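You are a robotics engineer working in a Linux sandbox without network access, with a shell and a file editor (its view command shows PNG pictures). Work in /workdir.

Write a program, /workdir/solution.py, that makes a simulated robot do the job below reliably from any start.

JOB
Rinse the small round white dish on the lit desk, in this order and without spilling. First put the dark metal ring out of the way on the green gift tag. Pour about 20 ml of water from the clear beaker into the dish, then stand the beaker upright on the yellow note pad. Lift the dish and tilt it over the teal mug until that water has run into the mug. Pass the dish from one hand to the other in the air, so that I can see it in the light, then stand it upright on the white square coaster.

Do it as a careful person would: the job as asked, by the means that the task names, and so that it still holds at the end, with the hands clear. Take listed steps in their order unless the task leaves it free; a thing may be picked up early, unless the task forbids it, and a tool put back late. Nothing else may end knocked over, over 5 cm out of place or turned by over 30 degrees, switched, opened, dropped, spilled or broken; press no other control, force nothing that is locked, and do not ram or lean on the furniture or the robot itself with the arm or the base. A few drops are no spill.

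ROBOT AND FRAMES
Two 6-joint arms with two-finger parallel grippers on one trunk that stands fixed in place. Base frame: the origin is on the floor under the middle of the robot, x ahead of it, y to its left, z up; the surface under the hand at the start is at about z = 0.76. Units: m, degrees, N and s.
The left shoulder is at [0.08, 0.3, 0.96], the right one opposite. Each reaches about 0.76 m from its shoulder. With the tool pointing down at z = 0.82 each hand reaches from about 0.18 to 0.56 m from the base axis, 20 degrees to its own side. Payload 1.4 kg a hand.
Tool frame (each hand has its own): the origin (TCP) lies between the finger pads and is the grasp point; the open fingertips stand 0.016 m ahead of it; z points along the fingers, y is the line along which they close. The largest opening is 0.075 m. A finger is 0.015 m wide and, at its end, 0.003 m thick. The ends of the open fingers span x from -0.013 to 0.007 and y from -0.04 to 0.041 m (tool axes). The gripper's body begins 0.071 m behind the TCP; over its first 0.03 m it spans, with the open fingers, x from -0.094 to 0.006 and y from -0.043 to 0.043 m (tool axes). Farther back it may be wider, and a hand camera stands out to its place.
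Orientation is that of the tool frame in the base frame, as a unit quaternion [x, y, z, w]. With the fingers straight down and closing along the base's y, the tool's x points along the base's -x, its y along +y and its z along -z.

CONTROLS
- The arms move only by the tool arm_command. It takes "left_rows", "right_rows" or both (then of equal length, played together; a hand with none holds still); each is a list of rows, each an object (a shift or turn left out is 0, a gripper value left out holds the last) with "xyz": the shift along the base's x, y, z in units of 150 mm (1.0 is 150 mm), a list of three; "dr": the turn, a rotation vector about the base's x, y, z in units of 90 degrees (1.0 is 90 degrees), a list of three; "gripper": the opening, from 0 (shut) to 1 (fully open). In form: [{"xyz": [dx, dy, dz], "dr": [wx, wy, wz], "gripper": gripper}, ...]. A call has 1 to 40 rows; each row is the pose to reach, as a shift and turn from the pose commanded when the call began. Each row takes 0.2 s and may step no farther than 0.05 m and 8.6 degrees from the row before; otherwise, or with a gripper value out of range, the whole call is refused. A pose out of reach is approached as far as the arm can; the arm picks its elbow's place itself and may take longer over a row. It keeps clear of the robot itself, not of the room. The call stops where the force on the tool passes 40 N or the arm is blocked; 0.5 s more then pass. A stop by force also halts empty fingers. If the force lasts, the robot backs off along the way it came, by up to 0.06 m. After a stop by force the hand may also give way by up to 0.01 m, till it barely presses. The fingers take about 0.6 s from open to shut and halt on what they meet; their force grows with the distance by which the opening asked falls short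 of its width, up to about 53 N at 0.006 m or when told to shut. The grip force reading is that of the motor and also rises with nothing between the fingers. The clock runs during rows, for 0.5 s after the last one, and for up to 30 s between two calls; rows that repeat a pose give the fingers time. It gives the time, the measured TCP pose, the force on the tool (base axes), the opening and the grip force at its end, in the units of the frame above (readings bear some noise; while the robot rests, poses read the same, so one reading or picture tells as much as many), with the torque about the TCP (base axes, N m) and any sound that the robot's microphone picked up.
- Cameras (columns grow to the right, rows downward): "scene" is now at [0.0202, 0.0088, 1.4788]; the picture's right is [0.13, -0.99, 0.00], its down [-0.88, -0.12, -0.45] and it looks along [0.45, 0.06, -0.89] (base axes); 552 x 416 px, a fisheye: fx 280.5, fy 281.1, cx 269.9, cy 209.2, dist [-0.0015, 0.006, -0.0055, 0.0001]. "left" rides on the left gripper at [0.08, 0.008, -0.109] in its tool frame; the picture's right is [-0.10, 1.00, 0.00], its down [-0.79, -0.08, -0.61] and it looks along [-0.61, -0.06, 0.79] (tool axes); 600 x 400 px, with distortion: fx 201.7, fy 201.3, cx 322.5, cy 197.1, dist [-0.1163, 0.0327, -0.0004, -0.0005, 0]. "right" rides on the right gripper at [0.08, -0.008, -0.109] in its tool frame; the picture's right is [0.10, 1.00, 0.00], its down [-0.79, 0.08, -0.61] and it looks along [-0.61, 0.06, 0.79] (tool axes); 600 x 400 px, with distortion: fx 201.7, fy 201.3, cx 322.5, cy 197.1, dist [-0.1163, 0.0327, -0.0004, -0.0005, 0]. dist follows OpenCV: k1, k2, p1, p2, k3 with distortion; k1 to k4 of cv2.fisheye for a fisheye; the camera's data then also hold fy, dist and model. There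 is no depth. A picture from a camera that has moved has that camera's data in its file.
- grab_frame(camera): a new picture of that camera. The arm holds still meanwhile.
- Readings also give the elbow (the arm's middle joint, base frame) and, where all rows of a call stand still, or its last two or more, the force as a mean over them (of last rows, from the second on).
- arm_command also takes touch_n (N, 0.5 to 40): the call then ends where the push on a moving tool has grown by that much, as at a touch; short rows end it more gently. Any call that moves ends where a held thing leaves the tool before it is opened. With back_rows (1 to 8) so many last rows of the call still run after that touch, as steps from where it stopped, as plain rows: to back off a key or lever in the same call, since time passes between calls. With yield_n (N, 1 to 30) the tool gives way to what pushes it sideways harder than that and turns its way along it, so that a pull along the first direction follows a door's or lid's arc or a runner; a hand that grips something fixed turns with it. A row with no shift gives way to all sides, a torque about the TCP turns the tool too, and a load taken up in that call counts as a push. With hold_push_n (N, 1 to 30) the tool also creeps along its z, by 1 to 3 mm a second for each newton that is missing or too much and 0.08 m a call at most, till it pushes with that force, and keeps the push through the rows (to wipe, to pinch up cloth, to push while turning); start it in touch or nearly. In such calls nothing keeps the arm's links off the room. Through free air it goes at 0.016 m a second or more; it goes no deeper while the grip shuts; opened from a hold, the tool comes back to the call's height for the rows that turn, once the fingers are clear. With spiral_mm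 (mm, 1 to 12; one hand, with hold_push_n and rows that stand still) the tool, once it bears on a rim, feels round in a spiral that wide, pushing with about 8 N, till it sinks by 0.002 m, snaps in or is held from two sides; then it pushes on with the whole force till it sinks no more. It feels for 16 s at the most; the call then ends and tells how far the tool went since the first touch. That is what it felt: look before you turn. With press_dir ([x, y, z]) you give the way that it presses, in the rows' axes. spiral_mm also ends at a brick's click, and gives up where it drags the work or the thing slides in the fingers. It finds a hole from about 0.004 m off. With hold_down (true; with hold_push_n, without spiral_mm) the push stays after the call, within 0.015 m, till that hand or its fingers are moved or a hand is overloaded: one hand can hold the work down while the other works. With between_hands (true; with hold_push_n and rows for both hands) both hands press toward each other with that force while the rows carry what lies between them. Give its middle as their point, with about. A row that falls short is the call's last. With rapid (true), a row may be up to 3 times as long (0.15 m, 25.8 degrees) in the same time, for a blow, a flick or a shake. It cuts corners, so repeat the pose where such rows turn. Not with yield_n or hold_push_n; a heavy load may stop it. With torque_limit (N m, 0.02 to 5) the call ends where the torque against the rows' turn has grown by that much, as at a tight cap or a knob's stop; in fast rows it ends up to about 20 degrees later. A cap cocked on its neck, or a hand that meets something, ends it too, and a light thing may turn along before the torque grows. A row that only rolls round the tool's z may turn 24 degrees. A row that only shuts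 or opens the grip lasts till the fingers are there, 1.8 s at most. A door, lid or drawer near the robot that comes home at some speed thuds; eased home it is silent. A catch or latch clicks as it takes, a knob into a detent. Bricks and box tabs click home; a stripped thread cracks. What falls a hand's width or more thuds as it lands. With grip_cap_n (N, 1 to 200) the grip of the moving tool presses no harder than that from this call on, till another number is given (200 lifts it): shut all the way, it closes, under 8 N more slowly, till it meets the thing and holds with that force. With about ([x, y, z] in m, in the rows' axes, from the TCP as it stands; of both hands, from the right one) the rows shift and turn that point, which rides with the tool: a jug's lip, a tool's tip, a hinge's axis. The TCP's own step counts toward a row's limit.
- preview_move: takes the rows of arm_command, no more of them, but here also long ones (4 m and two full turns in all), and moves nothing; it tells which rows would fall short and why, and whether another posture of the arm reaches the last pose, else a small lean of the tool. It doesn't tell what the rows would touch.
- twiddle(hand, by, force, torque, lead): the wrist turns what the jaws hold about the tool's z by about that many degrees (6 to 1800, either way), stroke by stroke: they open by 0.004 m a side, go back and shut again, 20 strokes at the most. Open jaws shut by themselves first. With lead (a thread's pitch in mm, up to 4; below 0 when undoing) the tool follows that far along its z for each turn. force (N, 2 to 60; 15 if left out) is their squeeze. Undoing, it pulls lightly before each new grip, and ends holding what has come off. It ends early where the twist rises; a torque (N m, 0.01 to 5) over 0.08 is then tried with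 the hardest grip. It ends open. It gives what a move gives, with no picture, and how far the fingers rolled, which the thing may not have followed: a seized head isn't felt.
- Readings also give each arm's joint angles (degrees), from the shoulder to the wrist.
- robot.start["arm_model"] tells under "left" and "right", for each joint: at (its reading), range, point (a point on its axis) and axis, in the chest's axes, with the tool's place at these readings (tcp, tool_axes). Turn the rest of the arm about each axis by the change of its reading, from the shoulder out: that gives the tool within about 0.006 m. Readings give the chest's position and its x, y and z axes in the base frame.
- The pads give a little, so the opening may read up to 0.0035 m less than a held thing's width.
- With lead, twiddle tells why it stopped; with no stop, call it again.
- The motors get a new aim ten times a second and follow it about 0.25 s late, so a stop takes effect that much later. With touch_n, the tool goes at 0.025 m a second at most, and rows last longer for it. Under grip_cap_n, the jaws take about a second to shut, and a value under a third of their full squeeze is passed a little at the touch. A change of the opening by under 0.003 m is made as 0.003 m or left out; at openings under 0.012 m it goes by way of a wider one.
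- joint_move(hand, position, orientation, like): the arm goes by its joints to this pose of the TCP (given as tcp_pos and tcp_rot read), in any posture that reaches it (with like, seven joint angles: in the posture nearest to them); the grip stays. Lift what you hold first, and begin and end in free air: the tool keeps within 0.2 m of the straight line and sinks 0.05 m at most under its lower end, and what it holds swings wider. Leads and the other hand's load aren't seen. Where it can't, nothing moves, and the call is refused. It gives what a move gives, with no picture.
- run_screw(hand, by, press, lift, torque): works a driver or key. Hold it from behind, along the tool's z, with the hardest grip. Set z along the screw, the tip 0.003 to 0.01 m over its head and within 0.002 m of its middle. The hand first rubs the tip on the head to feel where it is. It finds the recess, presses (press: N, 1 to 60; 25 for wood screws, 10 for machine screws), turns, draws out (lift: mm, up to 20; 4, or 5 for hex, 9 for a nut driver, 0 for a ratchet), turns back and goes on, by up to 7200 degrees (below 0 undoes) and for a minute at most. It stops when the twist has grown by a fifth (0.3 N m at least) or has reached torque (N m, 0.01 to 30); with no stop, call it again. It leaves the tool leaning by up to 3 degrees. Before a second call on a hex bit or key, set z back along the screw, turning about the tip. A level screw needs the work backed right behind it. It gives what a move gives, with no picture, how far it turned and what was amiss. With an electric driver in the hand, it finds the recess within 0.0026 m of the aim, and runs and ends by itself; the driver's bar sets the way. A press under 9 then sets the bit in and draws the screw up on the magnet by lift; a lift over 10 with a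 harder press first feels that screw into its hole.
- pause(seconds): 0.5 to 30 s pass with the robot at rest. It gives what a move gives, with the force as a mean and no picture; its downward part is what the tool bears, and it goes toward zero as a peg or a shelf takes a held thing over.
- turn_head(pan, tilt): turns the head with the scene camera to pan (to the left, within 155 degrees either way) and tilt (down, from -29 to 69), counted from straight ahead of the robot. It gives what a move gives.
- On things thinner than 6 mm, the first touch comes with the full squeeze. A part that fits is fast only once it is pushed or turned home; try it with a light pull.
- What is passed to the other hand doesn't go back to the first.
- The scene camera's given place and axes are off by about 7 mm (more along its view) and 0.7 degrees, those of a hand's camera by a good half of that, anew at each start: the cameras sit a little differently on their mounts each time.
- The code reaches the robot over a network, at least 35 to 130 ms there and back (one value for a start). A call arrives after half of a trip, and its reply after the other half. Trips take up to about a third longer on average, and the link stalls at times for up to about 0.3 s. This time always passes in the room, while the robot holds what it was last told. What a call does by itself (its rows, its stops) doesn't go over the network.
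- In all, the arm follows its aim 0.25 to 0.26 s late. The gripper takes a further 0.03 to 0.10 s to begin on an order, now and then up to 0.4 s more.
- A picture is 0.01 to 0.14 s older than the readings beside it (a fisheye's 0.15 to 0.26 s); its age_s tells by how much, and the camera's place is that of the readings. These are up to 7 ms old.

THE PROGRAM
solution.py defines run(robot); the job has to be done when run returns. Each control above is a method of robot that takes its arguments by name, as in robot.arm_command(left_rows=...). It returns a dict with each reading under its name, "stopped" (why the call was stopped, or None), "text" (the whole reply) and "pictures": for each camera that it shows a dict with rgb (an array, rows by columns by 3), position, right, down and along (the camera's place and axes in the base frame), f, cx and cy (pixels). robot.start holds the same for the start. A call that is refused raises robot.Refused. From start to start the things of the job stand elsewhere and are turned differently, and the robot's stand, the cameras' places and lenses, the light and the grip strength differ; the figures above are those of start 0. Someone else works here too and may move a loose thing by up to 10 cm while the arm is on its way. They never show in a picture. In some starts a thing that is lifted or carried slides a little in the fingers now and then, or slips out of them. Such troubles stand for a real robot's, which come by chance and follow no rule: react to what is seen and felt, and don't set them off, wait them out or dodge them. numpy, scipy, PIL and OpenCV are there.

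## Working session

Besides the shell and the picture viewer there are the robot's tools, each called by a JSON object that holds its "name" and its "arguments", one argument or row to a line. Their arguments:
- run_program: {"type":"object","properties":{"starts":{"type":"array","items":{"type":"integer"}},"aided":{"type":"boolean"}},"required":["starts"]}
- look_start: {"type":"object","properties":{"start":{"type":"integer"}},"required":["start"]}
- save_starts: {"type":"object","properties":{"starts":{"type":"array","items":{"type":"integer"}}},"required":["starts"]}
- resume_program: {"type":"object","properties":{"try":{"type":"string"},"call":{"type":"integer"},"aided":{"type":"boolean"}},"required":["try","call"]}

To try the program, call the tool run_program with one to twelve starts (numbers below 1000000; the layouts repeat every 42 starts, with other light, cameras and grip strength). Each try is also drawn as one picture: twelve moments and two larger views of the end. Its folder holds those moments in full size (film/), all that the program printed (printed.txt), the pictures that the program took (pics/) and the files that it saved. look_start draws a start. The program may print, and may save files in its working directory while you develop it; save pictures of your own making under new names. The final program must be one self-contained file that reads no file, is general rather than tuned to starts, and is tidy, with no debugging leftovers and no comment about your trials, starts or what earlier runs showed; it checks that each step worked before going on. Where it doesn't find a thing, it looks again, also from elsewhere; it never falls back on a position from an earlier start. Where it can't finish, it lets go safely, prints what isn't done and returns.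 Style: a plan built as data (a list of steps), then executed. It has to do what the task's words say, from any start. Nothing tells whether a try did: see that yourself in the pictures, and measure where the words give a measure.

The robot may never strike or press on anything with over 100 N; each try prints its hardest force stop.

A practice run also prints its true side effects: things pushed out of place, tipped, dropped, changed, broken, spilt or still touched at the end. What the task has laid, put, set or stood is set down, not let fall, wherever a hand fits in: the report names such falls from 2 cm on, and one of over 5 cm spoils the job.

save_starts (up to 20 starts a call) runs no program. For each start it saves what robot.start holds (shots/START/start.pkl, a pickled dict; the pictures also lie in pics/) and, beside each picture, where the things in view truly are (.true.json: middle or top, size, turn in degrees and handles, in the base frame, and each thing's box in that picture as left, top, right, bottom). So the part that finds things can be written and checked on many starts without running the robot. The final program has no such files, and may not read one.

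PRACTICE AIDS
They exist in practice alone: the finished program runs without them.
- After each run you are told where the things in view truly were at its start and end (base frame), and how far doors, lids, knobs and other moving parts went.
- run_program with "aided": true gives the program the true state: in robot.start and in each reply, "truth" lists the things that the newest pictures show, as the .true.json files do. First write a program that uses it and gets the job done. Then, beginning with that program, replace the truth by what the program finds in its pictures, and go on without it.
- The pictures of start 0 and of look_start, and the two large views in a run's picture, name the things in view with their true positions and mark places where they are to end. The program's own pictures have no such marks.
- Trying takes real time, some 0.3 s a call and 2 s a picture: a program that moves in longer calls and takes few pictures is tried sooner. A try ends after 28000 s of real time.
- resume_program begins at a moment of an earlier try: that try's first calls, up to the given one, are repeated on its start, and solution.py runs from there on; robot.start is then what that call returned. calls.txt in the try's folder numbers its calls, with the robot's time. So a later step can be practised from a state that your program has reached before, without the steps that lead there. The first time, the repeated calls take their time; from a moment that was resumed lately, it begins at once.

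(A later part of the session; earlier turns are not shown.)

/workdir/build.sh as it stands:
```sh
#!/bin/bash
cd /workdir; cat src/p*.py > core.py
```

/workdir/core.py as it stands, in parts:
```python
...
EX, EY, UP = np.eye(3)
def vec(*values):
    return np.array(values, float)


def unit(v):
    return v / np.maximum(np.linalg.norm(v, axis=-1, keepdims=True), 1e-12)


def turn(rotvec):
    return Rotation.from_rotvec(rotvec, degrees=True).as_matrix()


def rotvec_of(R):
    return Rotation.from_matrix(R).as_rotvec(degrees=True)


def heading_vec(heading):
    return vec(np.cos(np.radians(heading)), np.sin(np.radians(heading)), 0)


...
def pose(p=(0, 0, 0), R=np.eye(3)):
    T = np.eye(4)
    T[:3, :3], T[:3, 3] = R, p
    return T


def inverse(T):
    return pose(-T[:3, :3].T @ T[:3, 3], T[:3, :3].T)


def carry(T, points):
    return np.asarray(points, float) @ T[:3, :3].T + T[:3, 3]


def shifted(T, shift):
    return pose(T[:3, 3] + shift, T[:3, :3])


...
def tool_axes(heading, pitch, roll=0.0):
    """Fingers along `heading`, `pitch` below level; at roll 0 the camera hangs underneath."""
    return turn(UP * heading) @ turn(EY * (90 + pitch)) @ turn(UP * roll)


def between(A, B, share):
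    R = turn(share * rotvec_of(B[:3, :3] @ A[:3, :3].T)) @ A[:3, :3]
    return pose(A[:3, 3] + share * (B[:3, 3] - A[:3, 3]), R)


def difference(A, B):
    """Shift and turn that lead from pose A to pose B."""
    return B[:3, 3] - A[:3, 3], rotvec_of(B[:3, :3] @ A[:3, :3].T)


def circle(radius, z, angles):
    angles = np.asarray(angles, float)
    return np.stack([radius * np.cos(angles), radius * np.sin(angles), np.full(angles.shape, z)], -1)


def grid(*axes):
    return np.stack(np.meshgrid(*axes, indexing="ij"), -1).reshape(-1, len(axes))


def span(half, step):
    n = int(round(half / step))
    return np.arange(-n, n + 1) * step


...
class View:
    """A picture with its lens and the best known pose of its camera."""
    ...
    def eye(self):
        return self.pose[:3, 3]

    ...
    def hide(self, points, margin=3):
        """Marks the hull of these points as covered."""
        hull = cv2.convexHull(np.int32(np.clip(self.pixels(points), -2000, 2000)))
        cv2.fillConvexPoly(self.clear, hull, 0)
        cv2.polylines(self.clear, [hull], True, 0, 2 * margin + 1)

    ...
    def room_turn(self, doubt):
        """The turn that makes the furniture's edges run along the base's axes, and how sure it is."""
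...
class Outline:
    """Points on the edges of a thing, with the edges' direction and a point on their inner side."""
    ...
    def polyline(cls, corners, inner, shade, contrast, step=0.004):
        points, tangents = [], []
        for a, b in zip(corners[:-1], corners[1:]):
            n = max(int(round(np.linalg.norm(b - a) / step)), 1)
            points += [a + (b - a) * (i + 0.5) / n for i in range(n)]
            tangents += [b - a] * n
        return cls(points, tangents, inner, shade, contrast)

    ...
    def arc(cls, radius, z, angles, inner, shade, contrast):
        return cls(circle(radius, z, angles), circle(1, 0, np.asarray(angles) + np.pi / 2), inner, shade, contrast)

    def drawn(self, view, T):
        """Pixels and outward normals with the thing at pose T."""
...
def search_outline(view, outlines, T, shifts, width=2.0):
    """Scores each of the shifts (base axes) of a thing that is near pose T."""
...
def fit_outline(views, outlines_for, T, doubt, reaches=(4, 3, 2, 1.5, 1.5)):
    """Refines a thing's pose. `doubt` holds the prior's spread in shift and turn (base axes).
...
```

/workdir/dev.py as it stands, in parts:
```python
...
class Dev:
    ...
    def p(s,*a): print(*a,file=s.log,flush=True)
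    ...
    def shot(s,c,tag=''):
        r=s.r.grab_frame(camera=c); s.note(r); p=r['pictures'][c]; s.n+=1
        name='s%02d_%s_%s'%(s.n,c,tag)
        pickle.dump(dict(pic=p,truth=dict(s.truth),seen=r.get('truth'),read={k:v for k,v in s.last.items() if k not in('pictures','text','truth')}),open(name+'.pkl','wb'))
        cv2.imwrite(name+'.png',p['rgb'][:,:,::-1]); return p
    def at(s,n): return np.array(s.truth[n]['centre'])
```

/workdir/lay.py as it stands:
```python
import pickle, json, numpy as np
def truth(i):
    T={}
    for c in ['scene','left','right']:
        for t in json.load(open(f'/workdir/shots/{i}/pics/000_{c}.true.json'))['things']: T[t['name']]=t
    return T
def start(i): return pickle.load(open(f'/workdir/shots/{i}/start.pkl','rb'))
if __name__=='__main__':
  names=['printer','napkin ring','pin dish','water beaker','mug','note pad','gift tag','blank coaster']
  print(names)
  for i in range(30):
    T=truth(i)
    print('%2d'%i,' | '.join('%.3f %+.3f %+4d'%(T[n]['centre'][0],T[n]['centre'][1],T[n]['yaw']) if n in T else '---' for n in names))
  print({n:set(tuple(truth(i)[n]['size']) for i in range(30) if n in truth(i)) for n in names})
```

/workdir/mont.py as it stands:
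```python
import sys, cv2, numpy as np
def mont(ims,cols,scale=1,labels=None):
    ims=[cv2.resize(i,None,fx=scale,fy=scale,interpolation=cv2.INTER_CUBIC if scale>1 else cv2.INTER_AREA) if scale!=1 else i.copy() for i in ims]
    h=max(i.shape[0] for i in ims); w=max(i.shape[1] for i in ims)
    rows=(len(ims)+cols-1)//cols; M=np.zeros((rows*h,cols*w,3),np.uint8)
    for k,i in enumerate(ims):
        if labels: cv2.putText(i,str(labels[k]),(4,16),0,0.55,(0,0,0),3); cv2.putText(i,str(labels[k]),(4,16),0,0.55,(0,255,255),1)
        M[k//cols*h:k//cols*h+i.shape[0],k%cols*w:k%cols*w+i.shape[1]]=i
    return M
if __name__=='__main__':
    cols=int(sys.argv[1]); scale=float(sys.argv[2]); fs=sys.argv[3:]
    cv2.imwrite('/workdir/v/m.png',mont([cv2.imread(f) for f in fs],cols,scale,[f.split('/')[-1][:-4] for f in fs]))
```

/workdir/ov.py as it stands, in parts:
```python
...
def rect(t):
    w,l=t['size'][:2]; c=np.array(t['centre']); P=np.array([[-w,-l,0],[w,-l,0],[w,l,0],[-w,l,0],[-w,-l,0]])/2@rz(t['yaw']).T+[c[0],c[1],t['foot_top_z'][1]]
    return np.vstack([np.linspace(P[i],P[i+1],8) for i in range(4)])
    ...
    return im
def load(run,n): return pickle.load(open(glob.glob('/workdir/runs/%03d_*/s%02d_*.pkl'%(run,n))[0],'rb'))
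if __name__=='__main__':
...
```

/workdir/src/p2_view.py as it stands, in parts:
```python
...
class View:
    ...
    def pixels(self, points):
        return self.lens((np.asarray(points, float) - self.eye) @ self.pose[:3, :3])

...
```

View /workdir/v/m.png

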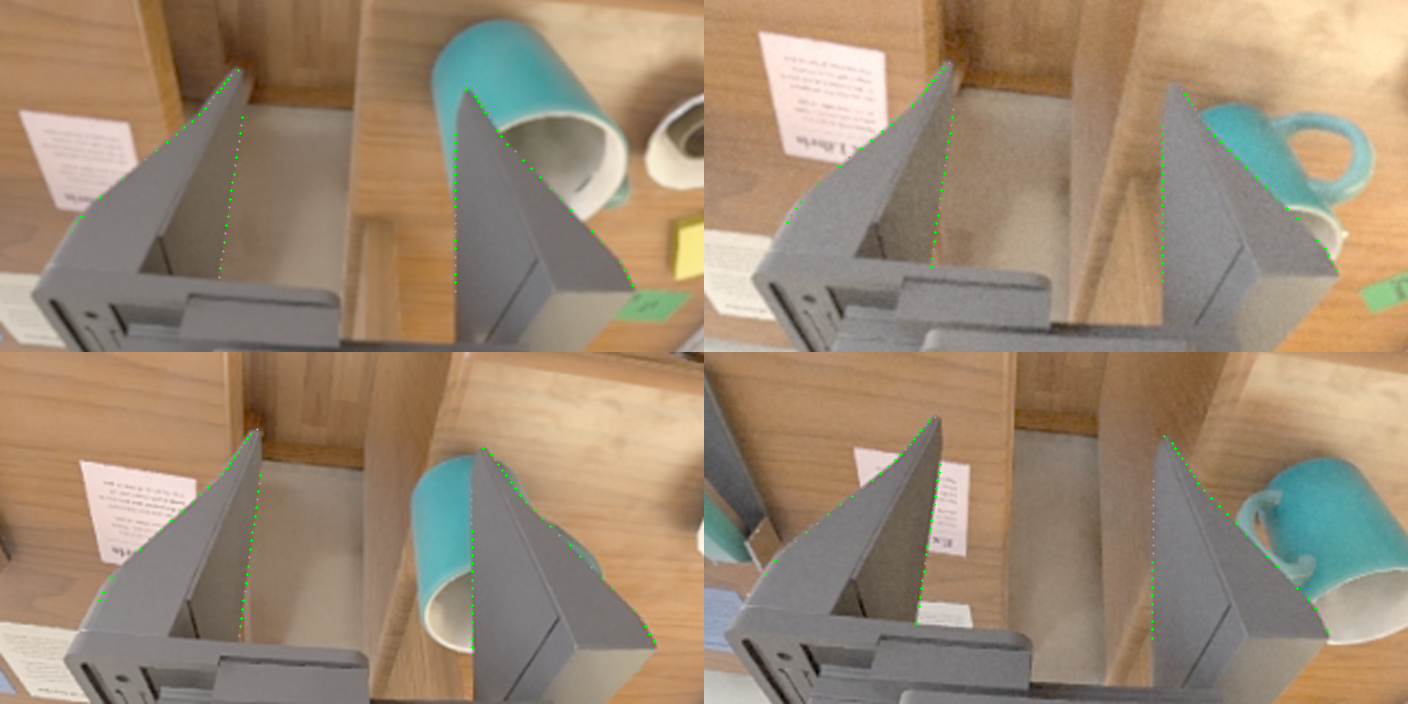

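```bash
cd /workdir; cat > src/p3_things.py <<'E'


# ----------------------------------------------------------------------------
# The things of the job. A thing's frame lies in the middle of its foot, z up.
# ----------------------------------------------------------------------------

DESK_Z = 0.76
ROUND = {  # foot radius, top radius, height
    "dish": (0.0230, 0.0415, 0.027),
    "ring": (0.0172, 0.0172, 0.018),
    "beaker": (0.0305, 0.0345, 0.110),
    "mug": (0.0400, 0.0410, 0.095),
}
FLAT = {  # width, length, thickness
    "tag": (0.055, 0.100, 0.001),
    "pad": (0.076, 0.076, 0.012),
    "coaster": (0.095, 0.095, 0.004),
}
LOOKS = {  # the shade that shows the thing, and its usual step at the thing's edge
    "dish": ("white", 0.45), "ring": ("dark", 0.5), "beaker": ("pale", 0.22), "mug": ("green", 0.35),
    "tag": ("green", 0.4), "pad": ("yellow", 0.3), "coaster": ("white", 0.45),
}
RING_SEAT = 0.004
FULL_TURN = np.linspace(0, 2 * np.pi, 48, endpoint=False)


def flat_corners(name):
    width, length, thickness = FLAT[name]
    return np.array([[x * width / 2, y * length / 2, thickness] for x, y in ((1, 1), (-1, 1), (-1, -1), (1, -1))])


def solid_points(name):
    """Points whose hull is the thing."""
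    if name in FLAT:
        return np.vstack([flat_corners(name), flat_corners(name) * vec(1, 1, 0)])
    foot, top, height = ROUND[name]
    return np.vstack([circle(foot, 0, FULL_TURN[::3]), circle(top, height, FULL_TURN[::3])])


def outlines_of(name, eye):
    """The edges of a thing that show from `eye` (in the thing's frame)."""
    look = LOOKS[name]
    if name in FLAT:
        corners = flat_corners(name)
        return [Outline.polyline(corners[[0, 1, 2, 3, 0]], corners.mean(0), *look, step=0.006)]
    foot, top, height = ROUND[name]
    if name == "dish":
        return [Outline.arc(top, height, FULL_TURN, UP * height, *look)]
    facing = np.arctan2(eye[1], eye[0])
    radius_at_eye = foot + (top - foot) * eye[2] / height
    half = np.arccos(np.clip(radius_at_eye / np.hypot(eye[0], eye[1]), -0.98, 0.98))
    sweep = np.linspace(-0.9, 0.9, 15)
    near, far = facing + half * sweep, facing + np.pi + (np.pi - half) * sweep
    middle = UP * height / 2
    edges = [Outline.polyline(np.array([circle(foot, 0, a), circle(top, height, a)]), middle, *look, step=height / 14 if height > 0.05 else 0.005)
             for a in (facing - half, facing + half)]
    edges.append(Outline.arc(foot, 0, near if eye[2] > 0 else far, middle, *look))
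    if name == "mug":
        edges.append(Outline.arc(top, height, far if eye[2] > height else near, middle, "pale", 0.4))
    else:
        edges.append(Outline.arc(top, height, far if eye[2] > height else near, middle, *look))
    return edges


# ----------------------------------------------------------------------------
# The hands as their own cameras see them (tool axes; the right hand mirrors the left)
# ----------------------------------------------------------------------------

HANDS = ("left", "right")
MIRROR = {"left": 1, "right": -1}
WIDEST = 0.075
FINGER_Z = vec(0.014, 0.003, -0.009, -0.022, -0.037, -0.050, -0.058)
FINGERS = {  # side: thickness at FINGER_Z, x of the back at the root, set-off of the inner edge at both ends
    1: (vec(0.0025, 0.0044, 0.0060, 0.0106, 0.0166, 0.0212, 0.0212), 0.0072, vec(0.0001, 0.0018)),
    -1: (vec(0.0032, 0.0056, 0.0082, 0.0144, 0.0215, 0.0278, 0.0282), 0.0020, vec(0.0007, 0.0023)),
}


def finger_edges(hand, gap):
    """For each finger its side, its outer edge and its inner edge."""
    for side, (thickness, root_x, set_off) in FINGERS.items():
        side *= MIRROR[hand]
        outer = np.c_[np.interp(FINGER_Z, (-0.058, 0.016), (root_x, 0.0052)), side * (gap / 2 + thickness), FINGER_Z]
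        inner = np.c_[(-0.011, -0.048), side * (gap / 2 + set_off), (0.014, -0.03)]
        yield side, outer, inner


def finger_outlines(hand, gap):
    outlines = []
    for side, outer, inner in finger_edges(hand, gap):
        face = side * gap / 2
        outlines += [Outline.polyline(outer, vec(-0.01, face, -0.04), "dark", 0.3, step=0.003),
                     Outline.polyline(inner, vec(0, face + side * 0.01, -0.03), "dark", 0.3, step=0.003),
                     Outline([[0.0052, face + side * 0.0012, 0.016]] * 4, [EY] * 4, EY * face, "dark", 0.3)]
    return outlines


def hide_hand(view, T, hand, gap, margin=3):
    """Covers the gripper, whose tool frame is at T, in a view."""
    for side, outer, inner in finger_edges(hand, gap):
        root = [[x, side * (gap / 2 + t), -0.066] for x in (0.004, -0.085) for t in (0, 0.027)]
        view.hide(carry(T, np.vstack([outer[:3], inner, [[0.005, side * gap / 2, 0.016]]])), margin)
        view.hide(carry(T, np.vstack([outer[2:], inner[1:], root])), margin)
    view.hide(carry(T, grid((0.003, -0.09), (-0.048, 0.048), (-0.066, -0.095))), margin)
    view.hide(carry(T, grid((0.007, -0.01), MIRROR[hand] * (gap / 2 + vec(-0.039, 0.02)), (-0.058, -0.07))), margin)
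    view.hide(carry(T, grid((-0.015, -0.07), (-0.03, 0.03), (-0.095, -0.15))), margin)
E
./build.sh
cat > dv.py <<'E'
from core import *
import core, pickle, glob, json
from mont import mont
from lay import start, truth
np.set_printoptions(precision=4,suppress=True,linewidth=200)
NAMES={'ring':'napkin ring','dish':'pin dish','beaker':'water beaker','mug':'mug','tag':'gift tag','pad':'note pad','coaster':'blank coaster'}
def tpose(t): return pose([t['centre'][0],t['centre'][1],t['foot_top_z'][0]],turn(UP*t['yaw']))
def nominal_mount(h):
    s=1 if h=='left' else -1
    A=np.array([[-.0975*s,.9952,0],[0,0,0],[-.609,-.0597*s,.791]]); A[1]=np.cross(A[2],A[0])
    return pose([.08,.008*s,-.1091],Rotation.from_matrix(A.T).as_matrix())
def calib(pics,h,gap=.075):
    vs=[View(p) for p in pics]
    for v in vs: v.pose=nominal_mount(h)
    o=finger_outlines(h,gap); G=grid(*[span(.012,.0015)]*3); sc=sum(search_outline(v,o,np.eye(4),G) for v in vs)
    T,q=fit_outline(vs,lambda e:o,pose(G[sc.argmax()]),[.004]*3+[.3]*3); return inverse(T)@nominal_mount(h),q
def show(v,items,s=2,crop=None,gamma=False,mask=False):
    im=v.rgb[:,:,::-1].copy()
    if gamma: im=np.uint8(np.sqrt(im/255)*255)
    if mask: im[v.clear==0]=im[v.clear==0]*[.6,.6,.6]+[70,0,0]
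    x0,y0=0,0
    if crop is not None: x0,y0,w,h=[int(c) for c in crop]; x0=min(max(x0,0),im.shape[1]-w); y0=min(max(y0,0),im.shape[0]-h); im=im[y0:y0+h,x0:x0+w]
    b=cv2.resize(im,None,fx=s,fy=s,interpolation=cv2.INTER_CUBIC)
    for it in items:
        n,T=it[:2]; col=it[2] if len(it)>2 else (255,0,255)
        for o in (outlines_of(n,carry(inverse(T),v.eye)) if isinstance(n,str) else n):
            for u in o.drawn(v,T)[0]: cv2.circle(b,tuple(np.int32(np.clip(((u-[x0,y0])+.5)*s*8,-1e5,1e5))),8,col,-1,cv2.LINE_AA,3)
    return b
def save(ims,cols,labels=None): cv2.imwrite('/workdir/v/m.png',mont(ims,cols,1,labels))
def load(run,n): return pickle.load(open(glob.glob('/workdir/runs/%03d_*/s%02d_*.pkl'%(run,n))[0],'rb'))
E
cat > t1.py <<'E'
from dv import *
ims=[]
for k,h in((1,'right'),(3,'right'),(8,'left'),(11,'left')):
    d=load(4,k); v=View(d['pic']); M,q=calib([d['pic']],h); hide_hand(v,v.pose@inverse(M),h,.075)
    R,C=v.room_turn(4); v.pose[:3,:3]=R@v.pose[:3,:3]; items=[]
    print(k,'mount',(M[:3,3]-nominal_mount(h)[:3,3])*1000,q,rotvec_of(R))
    for n in NAMES:
        T=tpose(d['truth'][NAMES[n]]); G=grid(*[span(.02,.002)]*3); sc=search_outline(v,outlines_of(n,carry(inverse(T),v.eye)),T,G)
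        T2,q=fit_outline([v],lambda e:outlines_of(n,e),shifted(T,G[sc.argmax()]),[.01]*3+[0]*3); items.append((n,T2))
        print('   ',n,((T2-T)[:3,3]*1000).round(1),'%.2f %.2f'%(sc.max(),q))
    ims.append(show(v,items,2,(100,40,440,300),mask=True))
save(ims,2)
E
python3 t1.py
```

```text
1 mount [1.1601 1.1836 5.4711] 0.910746718897964 [-3.0562  4.3007 -1.279 ]
    ring [ 1.8  4.1 12.8] 0.97 0.94
    dish [ 2.1  4.1 12.3] 0.95 1.00
    beaker [ 1.  -2.2 21.1] 0.61 0.62
    mug [  2.6 -11.5   6.6] 0.93 0.89
    tag [6.1 8.4 9.8] 0.90 1.00
    pad [17. 18. -1.] 0.62 1.00
    coaster [15.9 15.1 -0.6] 0.79 0.93
3 mount [1.2088 1.2938 5.3193] 0.7606638898753156 [-1.0242  2.688  -0.9219]
    ring [11.  14.6 -3.7] 0.68 0.50
    dish [-4.9 -2.9  5.8] 0.94 0.85
    beaker [ 6.3 17.9 -1.8] 0.56 0.75
    mug [  0.1 -12.1   4.1] 0.90 0.90
    tag [12.9 10.3 -0.2] 0.91 0.93
    pad [16.4 12.6 -0.9] 0.82 0.80
    coaster [18.2 18.6 -4.5] 0.69 0.94
8 mount [-0.8557  2.9085 -1.3184] 0.949890444977115 [0.1291 4.5837 1.2278]
    ring [-31.5  30.    7.7] 0.71 0.67
    dish [-13.4   5.9   4.5] 0.87 0.80
    beaker [-15.5  -1.2   8.1] 0.93 0.95
    mug [  0.2 -38.4   7.1] 0.63 0.54
    tag [16.7 29.9  5.1] 0.22 0.21
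    pad [  6.  -10.3   2.3] 0.66 0.55
    coaster [-28.2 -20.3   5.7] 0.52 0.50
11 mount [-0.8204  3.0552 -1.3791] 0.8233377475931187 [0.541  4.3305 1.3414]
    ring [-0.8 -7.   7.3] 0.92 0.65
    dish [-5.7 -2.   9.6] 0.98 1.00
    beaker [-13.3  -3.1  13.2] 0.89 0.86
    mug [ -2.3 -33.7   6.9] 0.86 0.70
    tag [-3.3 -4.7  8.8] 0.51 0.35
    pad [-2.8 -5.6  8.2] 0.64 0.69
    coaster [-5.  -4.9  8.7] 0.88 0.87
```

View /workdir/v/m.png

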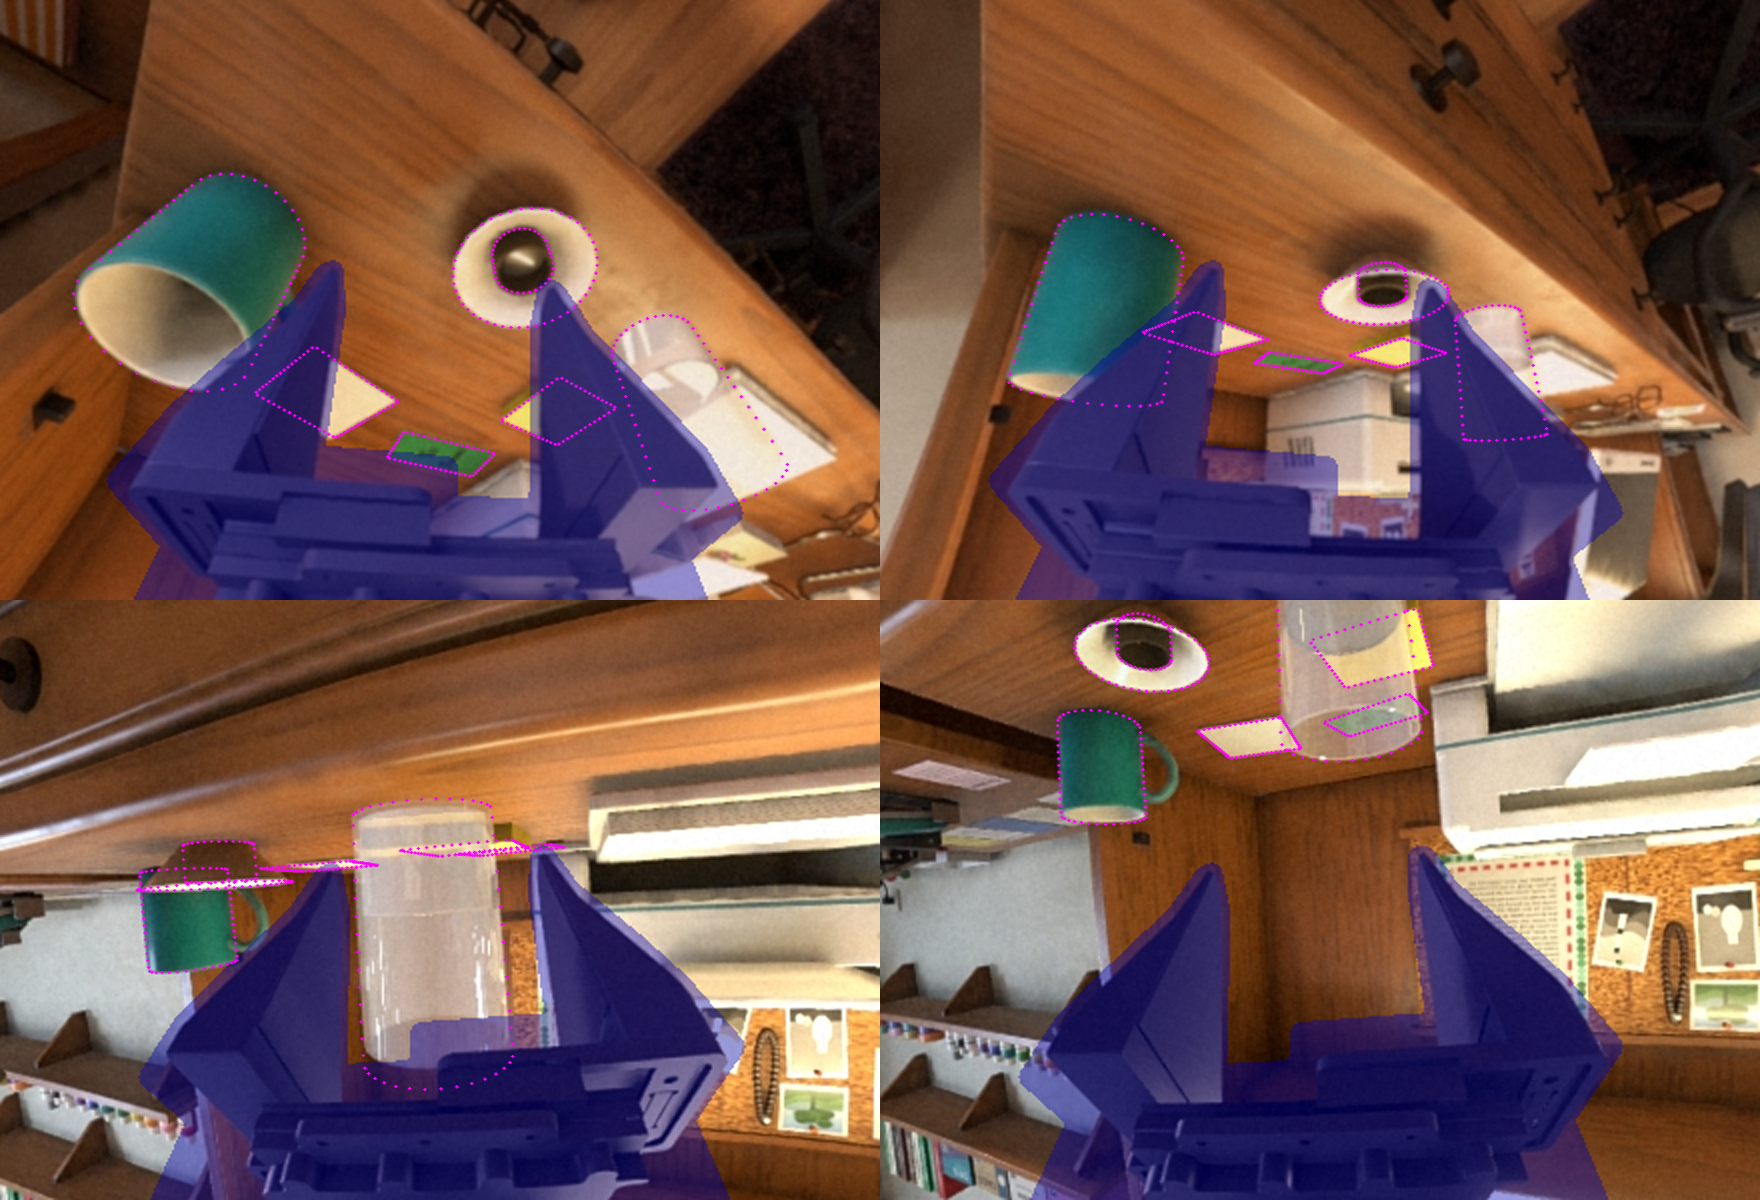

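```bash
cd /workdir; sed -i 's/"mug": (0.0400, 0.0410, 0.095)/"mug": (0.0385, 0.0392, 0.095)/; s/MIRROR\[hand\] \* (gap \/ 2 + vec(-0.039, 0.02)), (-0.058, -0.07)/MIRROR[hand] * (gap \/ 2 + vec(-0.039, 0.02)), (-0.063, -0.07)/' src/p3_things.py; ./build.sh
cat > t2.py <<'E'
from dv import *
def box(lo,hi):
    C=grid(*zip(lo,hi)); return [(C[i],C[j]) for i in range(8) for j in range(i) if np.sum(C[i]!=C[j])==1]
def boxes(o):
    o=vec(o[0],o[1],0); B=lambda lo,hi:box(o+lo,o+hi)
    return B([-.073,-.228,.73],[.45,1.0,.76])+B([.128,-.22,.76],[.45,-.195,1.3])+B([.128,-.22,1.235],[.45,1.0,1.3])+B([.185,.165,.76],[.41,.495,.908])+B([-.028,.212,.76],[.19,.448,.783])+B([.11,.265,.84],[.19,.395,.86])+box([-.12,-.42,.87],[.135,.42,.893])
ims=[]
def wire(v,o,s):
    b=cv2.resize(v.rgb[:,:,::-1],None,fx=s,fy=s,interpolation=cv2.INTER_CUBIC)
    for a,c in boxes(o):
        P=np.linspace(a,c,30); q=(P-v.eye)@v.pose[:3,:3]; P=P[q[:,2]>.45*np.linalg.norm(q,axis=1)]
        if len(P)>1: cv2.polylines(b,[np.int32(((v.pixels(P)+.5)*s-.5)*16)],False,(255,255,0),1,cv2.LINE_AA,4)
    return b
for k,h in((7,None),(1,'right'),(11,'left'),(10,'right')):
    d=load(4,k); v=View(d['pic'])
    if h: M,q=calib([d['pic']],h); hide_hand(v,v.pose@inverse(M),h,.075)
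    R,C=v.room_turn(4); v.pose[:3,:3]=R@v.pose[:3,:3]
    n='dish'; T=tpose(d['truth'][NAMES[n]]); G=grid(*[span(.02,.002)]*3); sc=search_outline(v,outlines_of(n,carry(inverse(T),v.eye)),T,G)
    T2,q=fit_outline([v],lambda e:outlines_of(n,e),shifted(T,G[sc.argmax()]),[.004 if h is None else .01]*3+[0]*3); v.pose[:3,3]-=(T2-T)[:3,3]
    ims.append(wire(v,T[:3,3],1.5))
save(ims,2)
E
python3 t2.py
```

```text
(no output)
```

View /workdir/v/m.png

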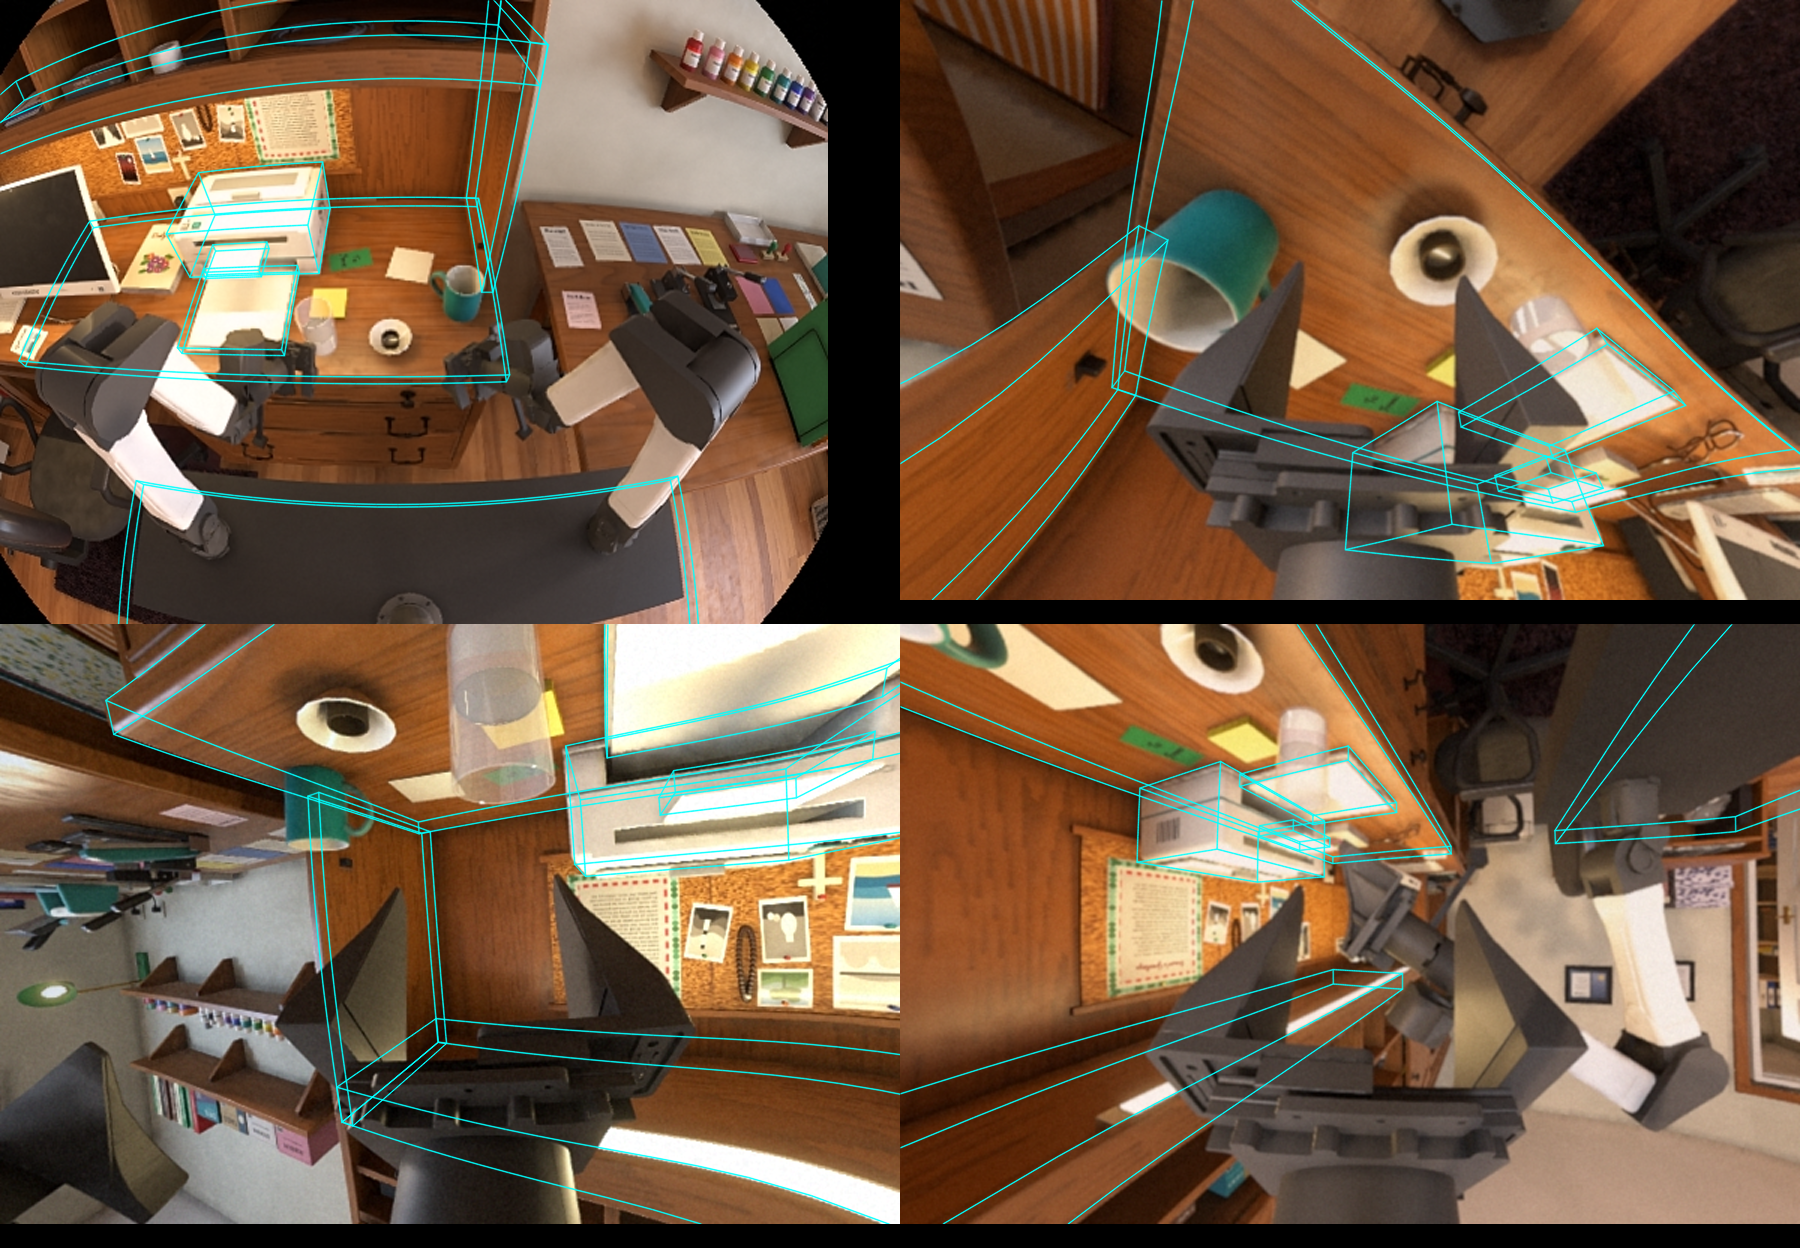

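```bash
cd /workdir; cat > src/p4_arm.py <<'E'


# ----------------------------------------------------------------------------
# The arms and what they must keep clear of
# ----------------------------------------------------------------------------

UPPER_ARM, FOREARM, WRIST_LINK, FOREARM_BEND = 0.264, 0.2522, 0.074, 13.76
WRIST_IN_TOOL = vec(-0.044, 0, -0.1663)
JOINT_LOW, JOINT_HIGH = vec(-80, -60, 22, -88, 2, -118), vec(100, 118, 175, 88, 178, 118)

PLATE = (vec(-0.15, -0.43, 0.85), vec(0.137, 0.43, 0.895))
FURNITURE = {  # boxes, from the front right corner of the desk
    "desk": ((0.0, 0.0, 0.0), (0.55, 1.7, DESK_Z)),
    "knobs": ((-0.04, 0.0, 0.0), (0.0, 1.7, 0.70)),
    "side wall": ((0.205, 0.003, DESK_Z), (0.55, 0.035, 1.3)),
    "switch": ((0.225, 0.03, 0.85), (0.26, 0.05, 0.885)),
    "back wall": ((0.51, -1.0, 0.0), (0.7, 1.7, 2.0)),
    "hutch": ((0.205, 0.0, 1.21), (0.55, 1.7, 2.0)),
    "printer": ((0.255, 0.39, DESK_Z), (0.49, 0.725, 0.912)),
    "tray": ((0.043, 0.438, DESK_Z), (0.26, 0.678, 0.787)),
    "sheet": ((0.16, 0.49, 0.8), (0.26, 0.625, 0.87)),
    "screen": ((0.1, 0.85, DESK_Z), (0.55, 1.7, 1.21)),
    "side table": ((-0.3, -1.2, 0.0), (0.55, -0.1, 0.765)),
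    "office things": ((0.0, -1.2, DESK_Z), (0.55, -0.28, 0.86)),
    "files": ((-0.3, -1.2, DESK_Z), (0.55, -0.55, 1.05)),
}


def shoulder(hand):
    return vec(0.06, 0.3 * MIRROR[hand], 0.96)


def arm_frames(hand, q):
    """Tool poses, and points and axes of the six joints, for rows of joint angles."""
    q, side = np.atleast_2d(q), -MIRROR[hand]
    yaw = turn(np.outer(side * q[:, 0], UP))

    def pitched(angle):
        return yaw @ turn(np.outer(angle, EY))

    link = pitched(q[:, 1] + q[:, 2] + q[:, 3])
    R = link @ turn(np.outer(side * (q[:, 4] - 90), EX)) @ turn(np.outer(side * q[:, 5], UP))
    upper = shoulder(hand) + 0.02 * yaw[:, :, 0]
    elbow = upper + UPPER_ARM * pitched(q[:, 1])[:, :, 2]
    lower = elbow + FOREARM * pitched(q[:, 1] + q[:, 2] - FOREARM_BEND)[:, :, 2]
    wrist = lower + WRIST_LINK * link[:, :, 2]
    T = np.tile(np.eye(4), (len(q), 1, 1))
    T[:, :3, :3], T[:, :3, 3] = R, wrist - R @ WRIST_IN_TOOL
    points = np.stack([upper - 0.02 * yaw[:, :, 0], upper, elbow, lower, wrist, wrist], 1)
    axes = np.stack([side * yaw[:, :, 2]] + [yaw[:, :, 1]] * 3 + [side * link[:, :, 0], side * R[:, :, 2]], 1)
    return T, points, axes


def joints_for(hand, poses):
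    """Joint angles for tool poses, and the degrees left to the nearest limit (below 0: out of reach)."""
    poses, side = np.asarray(poses).reshape(-1, 4, 4), -MIRROR[hand]
    R = poses[:, :3, :3]
    wrist = poses[:, :3, 3] + R @ WRIST_IN_TOOL - shoulder(hand)
    yaw = np.degrees(np.arctan2(wrist[:, 1], wrist[:, 0]))
    M = turn(np.outer(-yaw, UP)) @ R
    swing = -np.degrees(np.arcsin(np.clip(M[:, 1, 2], -1, 1)))
    pitch = np.arctan2(M[:, 0, 2], M[:, 2, 2]) % (2 * np.pi)
    roll = np.degrees(np.arctan2(M[:, 1, 0], M[:, 1, 1]))
    out = np.hypot(wrist[:, 0], wrist[:, 1]) - 0.02 - WRIST_LINK * np.sin(pitch)
    high = wrist[:, 2] - WRIST_LINK * np.cos(pitch)
    cosine = (out ** 2 + high ** 2 - UPPER_ARM ** 2 - FOREARM ** 2) / (2 * UPPER_ARM * FOREARM)
    bend = np.arccos(np.clip(cosine, -1, 1))
    lift = np.degrees(np.arctan2(out, high) - np.arctan2(FOREARM * np.sin(bend), UPPER_ARM + FOREARM * np.cos(bend)))
    elbow = np.degrees(bend) + FOREARM_BEND
    q = np.c_[side * yaw, lift, elbow, np.degrees(pitch) - lift - elbow, 90 + side * swing, side * roll]
    slack = np.minimum(q - JOINT_LOW, JOINT_HIGH - q).min(1) - 200 * np.maximum(np.abs(cosine) - 1, 0)
    return q, slack


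def hand_balls(hand, gap):
    """Balls (x, y, z, radius; tool axes) that fill the hand. The fingers' come first."""
    finger = [(0.001, 0.002, 0.012, 0.005), (-0.009, 0.002, 0.011, 0.005), (0.0, 0.004, -0.008, 0.006),
              (-0.024, 0.004, -0.007, 0.006), (-0.004, 0.009, -0.033, 0.011), (-0.024, 0.009, -0.033, 0.011),
              (-0.044, 0.008, -0.033, 0.009), (-0.008, 0.014, -0.056, 0.015), (-0.04, 0.014, -0.056, 0.015),
              (-0.072, 0.012, -0.056, 0.013)]
    balls = [(x, side * (gap / 2 + y), z, r) for x, y, z, r in finger for side in (1, -1)]
    balls += [(x, y, -0.086, 0.018) for x in (-0.01, -0.044, -0.078) for y in (-0.031, 0, 0.031)]
    balls += [(-0.044, 0, -0.115, 0.035), (-0.044, 0, -0.145, 0.035)]
    balls += [(x, 0, -0.133, 0.013) for x in (0.005, 0.035, 0.06)] + [(0.087, 0.008 * MIRROR[hand], -0.118, 0.021)]
    return np.array(balls)


FINGER_BALLS, TIP_BALLS = 20, 8


def load_balls(name, in_tool):
    foot, top, height = ROUND[name]
    rings = [circle(foot + (top - foot) * s - 0.002, 0.002 + s * (height - 0.004), FULL_TURN[::4])
             for s in np.linspace(0, 1, 2 + int(height / 0.035))]
    points = carry(in_tool, np.vstack(rings))
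    return np.c_[points, np.full(len(points), 0.003)]


def arm_balls(hand, q, in_tool):
    """Middles (rows, balls, 3) and radii of the balls that fill an arm, starting with `in_tool`."""
    T, points, axes = arm_frames(hand, q)
    upper, elbow, lower, wrist = (points[:, i] for i in (1, 2, 3, 4))
    links = [(wrist, 0.038), (wrist + MIRROR[hand] * 0.04 * axes[:, 4], 0.036), (lower, 0.045), (elbow, 0.062)]
    links += [(elbow + (lower - elbow) * s, 0.045) for s in (0.3, 0.55, 0.78)]
    links += [(upper + (elbow - upper) * s, 0.042) for s in (0.5, 0.75)]
    middles = np.einsum("kij,nj->kni", T[:, :3, :3], in_tool[:, :3]) + T[:, None, :3, 3]
    return (np.concatenate([middles, np.stack([m for m, _ in links], 1)], 1),
            np.r_[in_tool[:, 3], [r for _, r in links]])


def box_distance(points, low, high):
    beyond = np.maximum(low - points, points - high)
    return np.linalg.norm(np.maximum(beyond, 0), axis=-1) + np.minimum(beyond.max(-1), 0)


def can_distance(points, foot, radius, height):
    local = points - foot
    beyond = np.stack([np.hypot(local[..., 0], local[..., 1]) - radius, np.abs(local[..., 2] - height / 2) - height / 2], -1)
    return np.linalg.norm(np.maximum(beyond, 0), axis=-1) + np.minimum(beyond.max(-1), 0)


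class Room:
    """Where the furniture and the things stand, and where each arm is."""

    def __init__(self):
        self.corner = None
        self.things = {}
        self.handle = None
        self.arms = {}

    def place(self, name):
        return self.things[name][:3, 3].copy()

    def supposing(self, **changes):
        """A copy with some things elsewhere (None: lifted off the desk)."""
        other = Room()
        other.corner, other.handle, other.arms = self.corner, self.handle, dict(self.arms)
        other.things = {name: T for name, T in {**self.things, **changes}.items() if T is not None}
        return other

    def clearance(self, hand, q, gap, load=None, target=(), low=False, partner=False):
        """Least distance from the arm and its load to anything else, for rows of joint angles.

        Fingers and load may touch the `target` things; with `low`, fingertips and load may come
        near the desk top; with `partner`, near the other hand.
        """
        balls = hand_balls(hand, gap)
        index = np.arange(len(balls))
        working, lowest = index < FINGER_BALLS, index < TIP_BALLS
        if load is not None:
            carried = load_balls(*load)
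            balls = np.vstack([balls, carried])
            working, lowest = (np.r_[flags, np.ones(len(carried), bool)] for flags in (working, lowest))
        middles, radii = arm_balls(hand, q, balls)
        working, lowest = (np.r_[flags, np.zeros(len(radii) - len(flags), bool)] for flags in (working, lowest))
        distance = box_distance(middles, *PLATE)
        for name, (near, far) in FURNITURE.items():
            d = box_distance(middles, self.corner + near, self.corner + far)
            distance = np.minimum(distance, d + (lowest * 0.03 if low and name == "desk" else 0))
        for name, T in self.things.items():
            if name in ROUND:
                d = can_distance(middles, T[:3, 3], *ROUND[name][1:])
            elif name == "pad":
                d = box_distance(carry(inverse(T), middles), flat_corners(name)[2] * vec(1, 1, 0), flat_corners(name)[0])
            else:
                continue
            if name == "mug":
                d = np.minimum(d, self.handle_distance(middles))
            distance = np.minimum(distance, np.where(working & (name in target), 1.0, d))
        for other, (other_middles, other_radii) in self.arms.items():
            if other != hand:
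                squares = (middles ** 2).sum(-1)[..., None] + (other_middles ** 2).sum(-1) - 2 * middles @ other_middles.T
                d = (np.sqrt(np.maximum(squares, 0)) - other_radii).min(-1)
                distance = np.minimum(distance, d + (0.005 if partner else -0.01))
        return (distance - radii).min(1)

    def handle_distance(self, points):
        foot = self.place("mug") + 0.02 * UP
        if self.handle is None:
            return can_distance(points, foot, 0.078, 0.068)
        return np.minimum(*[can_distance(points, foot + r * heading_vec(self.handle), 0.014, 0.068) for r in (0.048, 0.066)])


def leg_poses(hand, A, B, level):
    """Poses from A to B: on a straight line if `level`, else as the joints turn evenly."""
    shift, rotation = difference(A, B)
    if level:
        n = int(max(np.linalg.norm(shift) / 0.012, np.linalg.norm(rotation) / 4)) + 1
        shares = np.arange(1, n + 1) / n
        T = np.tile(np.eye(4), (n, 1, 1))
        T[:, :3, :3], T[:, :3, 3] = turn(np.outer(shares, rotation)) @ A[:3, :3], A[:3, 3] + np.outer(shares, shift)
        return T
    qa, qb = joints_for(hand, [A, B])[0]
    n = int(max(np.linalg.norm(shift) / 0.012, np.abs(qb - qa).max() / 3)) + 1
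    return arm_frames(hand, qa + np.outer(np.arange(1, n + 1) / n, qb - qa))[0]


def find_path(room, hand, start, goal, gap, load=None, level=False, wanted=0.03, **near):
    """The best of several ways from start to goal, and the least room that it leaves."""
    rng = np.random.default_rng(0)
    at_ends = room.clearance(hand, joints_for(hand, [start, goal])[0], gap, load, **near)

    def judged(stops):
        stops = [start] + stops + [goal]
        if len(stops) > 2 and joints_for(hand, stops[1:-1])[1].min() < 3:
            return None
        path = np.concatenate([leg_poses(hand, a, b, level) for a, b in zip(stops, stops[1:])])
        q, slack = joints_for(hand, path)
        if slack.min() < min(0.0, joints_for(hand, [start, goal])[1].min()) - 1 or np.abs(np.diff(q, axis=0)).max(initial=0) > 25:
            return None
        steps = np.linalg.norm(np.diff(np.vstack([start[None, :3, 3], path[:, :3, 3]]), axis=0), axis=1)
        gone = np.cumsum(steps)
        needed = np.minimum(wanted, np.minimum(at_ends[0] + 0.25 * gone, at_ends[1] + 0.25 * (gone[-1] - gone)))
        free = room.clearance(hand, q, gap, load, **near)
        lack = max((needed - free).max() - 0.002, 0)
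        return 40 * lack + gone[-1] + 0.002 * len(path), lack, path, free.min()

    def drawn_in(T, back, rise):
        inward = unit((shoulder(hand) - T[:3, 3]) * vec(1, 1, 0))
        return shifted(T, back * inward + rise * UP)

    ways = [[]]
    for back, rise in itertools.product((0.0, 0.05, 0.11), (0.04, 0.08, 0.13)):
        a, b = drawn_in(start, back, rise), drawn_in(goal, back, rise)
        ways += [[a], [b], [a, b], [drawn_in(between(start, goal, 0.5), back, rise)]]
    best = judged([])
    for attempt in range(5):
        if best is not None and best[1] == 0:
            break
        found = [f for f in map(judged, ways) if f is not None] + ([best] if best else [])
        best = min(found, key=lambda f: f[0], default=None)
        ways = [[shifted(drawn_in(T, rng.uniform(0, 0.2), rng.uniform(0, 0.2)), rng.normal(0, 0.03, 3))
                 for T in ([start, goal] if i % 3 else [start, between(start, goal, 0.5), goal])] for i in range(40)]
    return (None, -1.0) if best is None else best[2:]
E
./build.sh
cat > solution.py <<'E'
import sys; sys.path.insert(0,'/workdir')
from dev import Dev
import dev
from core import *
def run(robot):
    d=Dev(robot); robot.turn_head(pan=0,tilt=55)
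    room=Room(); D=d.at('pin dish'); room.corner=vec(D[0]-.073,D[1]-.228,0); rng=np.random.default_rng(int(D[0]*1000+D[1]*100+d.at('mug')[0]*1e4))
    def upd():
        for n,t in(('dish','pin dish'),('beaker','water beaker'),('mug','mug')): room.things[n]=pose([*d.at(t)[:2],.76])
        for h in HANDS:
            m,r=arm_balls(h,joints_for(h,pose(*d.cmd[h]))[0],hand_balls(h,.075)); room.arms[h]=(m[0],r)
    def move(h,G):
        upd(); S=pose(*d.cmd[h]); path,free=find_path(room,h,S,G,.075,wanted=.04)
        if path is None or free<.02: d.p('no path',free); return False
        path=list(path); keep=[]; last=S
        for i,T in enumerate(path):
            nxt=path[min(i+1,len(path)-1)]; s,r=difference(last,nxt)
            if i==len(path)-1 or np.linalg.norm(s)>.035 or np.linalg.norm(r)>7.5 or i>len(path)-4:
                if np.linalg.norm(difference(last,T)[1])>8.4: keep.append(between(last,T,.5))
                keep.append(T); last=T
        keep+=[G]
        for c in range(0,len(keep),40):
            rows=[dict(xyz=list(difference(S,T)[0]/.15),dr=list(difference(S,T)[1]/90)) for T in keep[c:c+40]]
            d.last=robot.arm_command(**{h+'_rows':rows}); S=keep[c:c+40][-1]
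        d.cmd[h]=(G[:3,3],G[:3,:3]); m=d.pose(h); d.last['cmd']=G
        d.p(h,'err',((m[0]-G[:3,3])*1000).round(1),rotvec_of(m[1]@G[:3,:3].T).round(1),d.last['stopped'],[k for k in d.last if 'short' in k]); return True
    park={h:pose([.27,.36*MIRROR[h],.97],tool_axes(0,55)) for h in HANDS}
    for h in HANDS: move(h,park[h])
    d.shot('scene')
    for h in HANDS:
        n=0
        for t in range(3000):
            upd(); aim=room.place('dish')+vec(0,0,.02)
            R=tool_axes(-35*MIRROR[h]+rng.uniform(-50,50),rng.uniform(15,85),rng.choice([0,0,rng.uniform(-115,115),90,-90]))
            u=rng.uniform(-.7,.7); w=rng.uniform(-.7,-.15); ray=unit(vec(-.609,0,.791)+u*EY+w*vec(-.79,0,-.61))
            eye=aim-R@ray*rng.uniform(.16,.27)
            if eye[2]<.86: continue
            G=pose(eye-R@vec(.08,0,-.109),R); q,sl=joints_for(h,G)
            if sl[0]<5 or room.clearance(h,q,.075)[0]<.04: continue
            if move(h,G): d.shot(h); n+=1
            if n>=22: break
        move(h,park[h])
E
```

```text
(no output)
```

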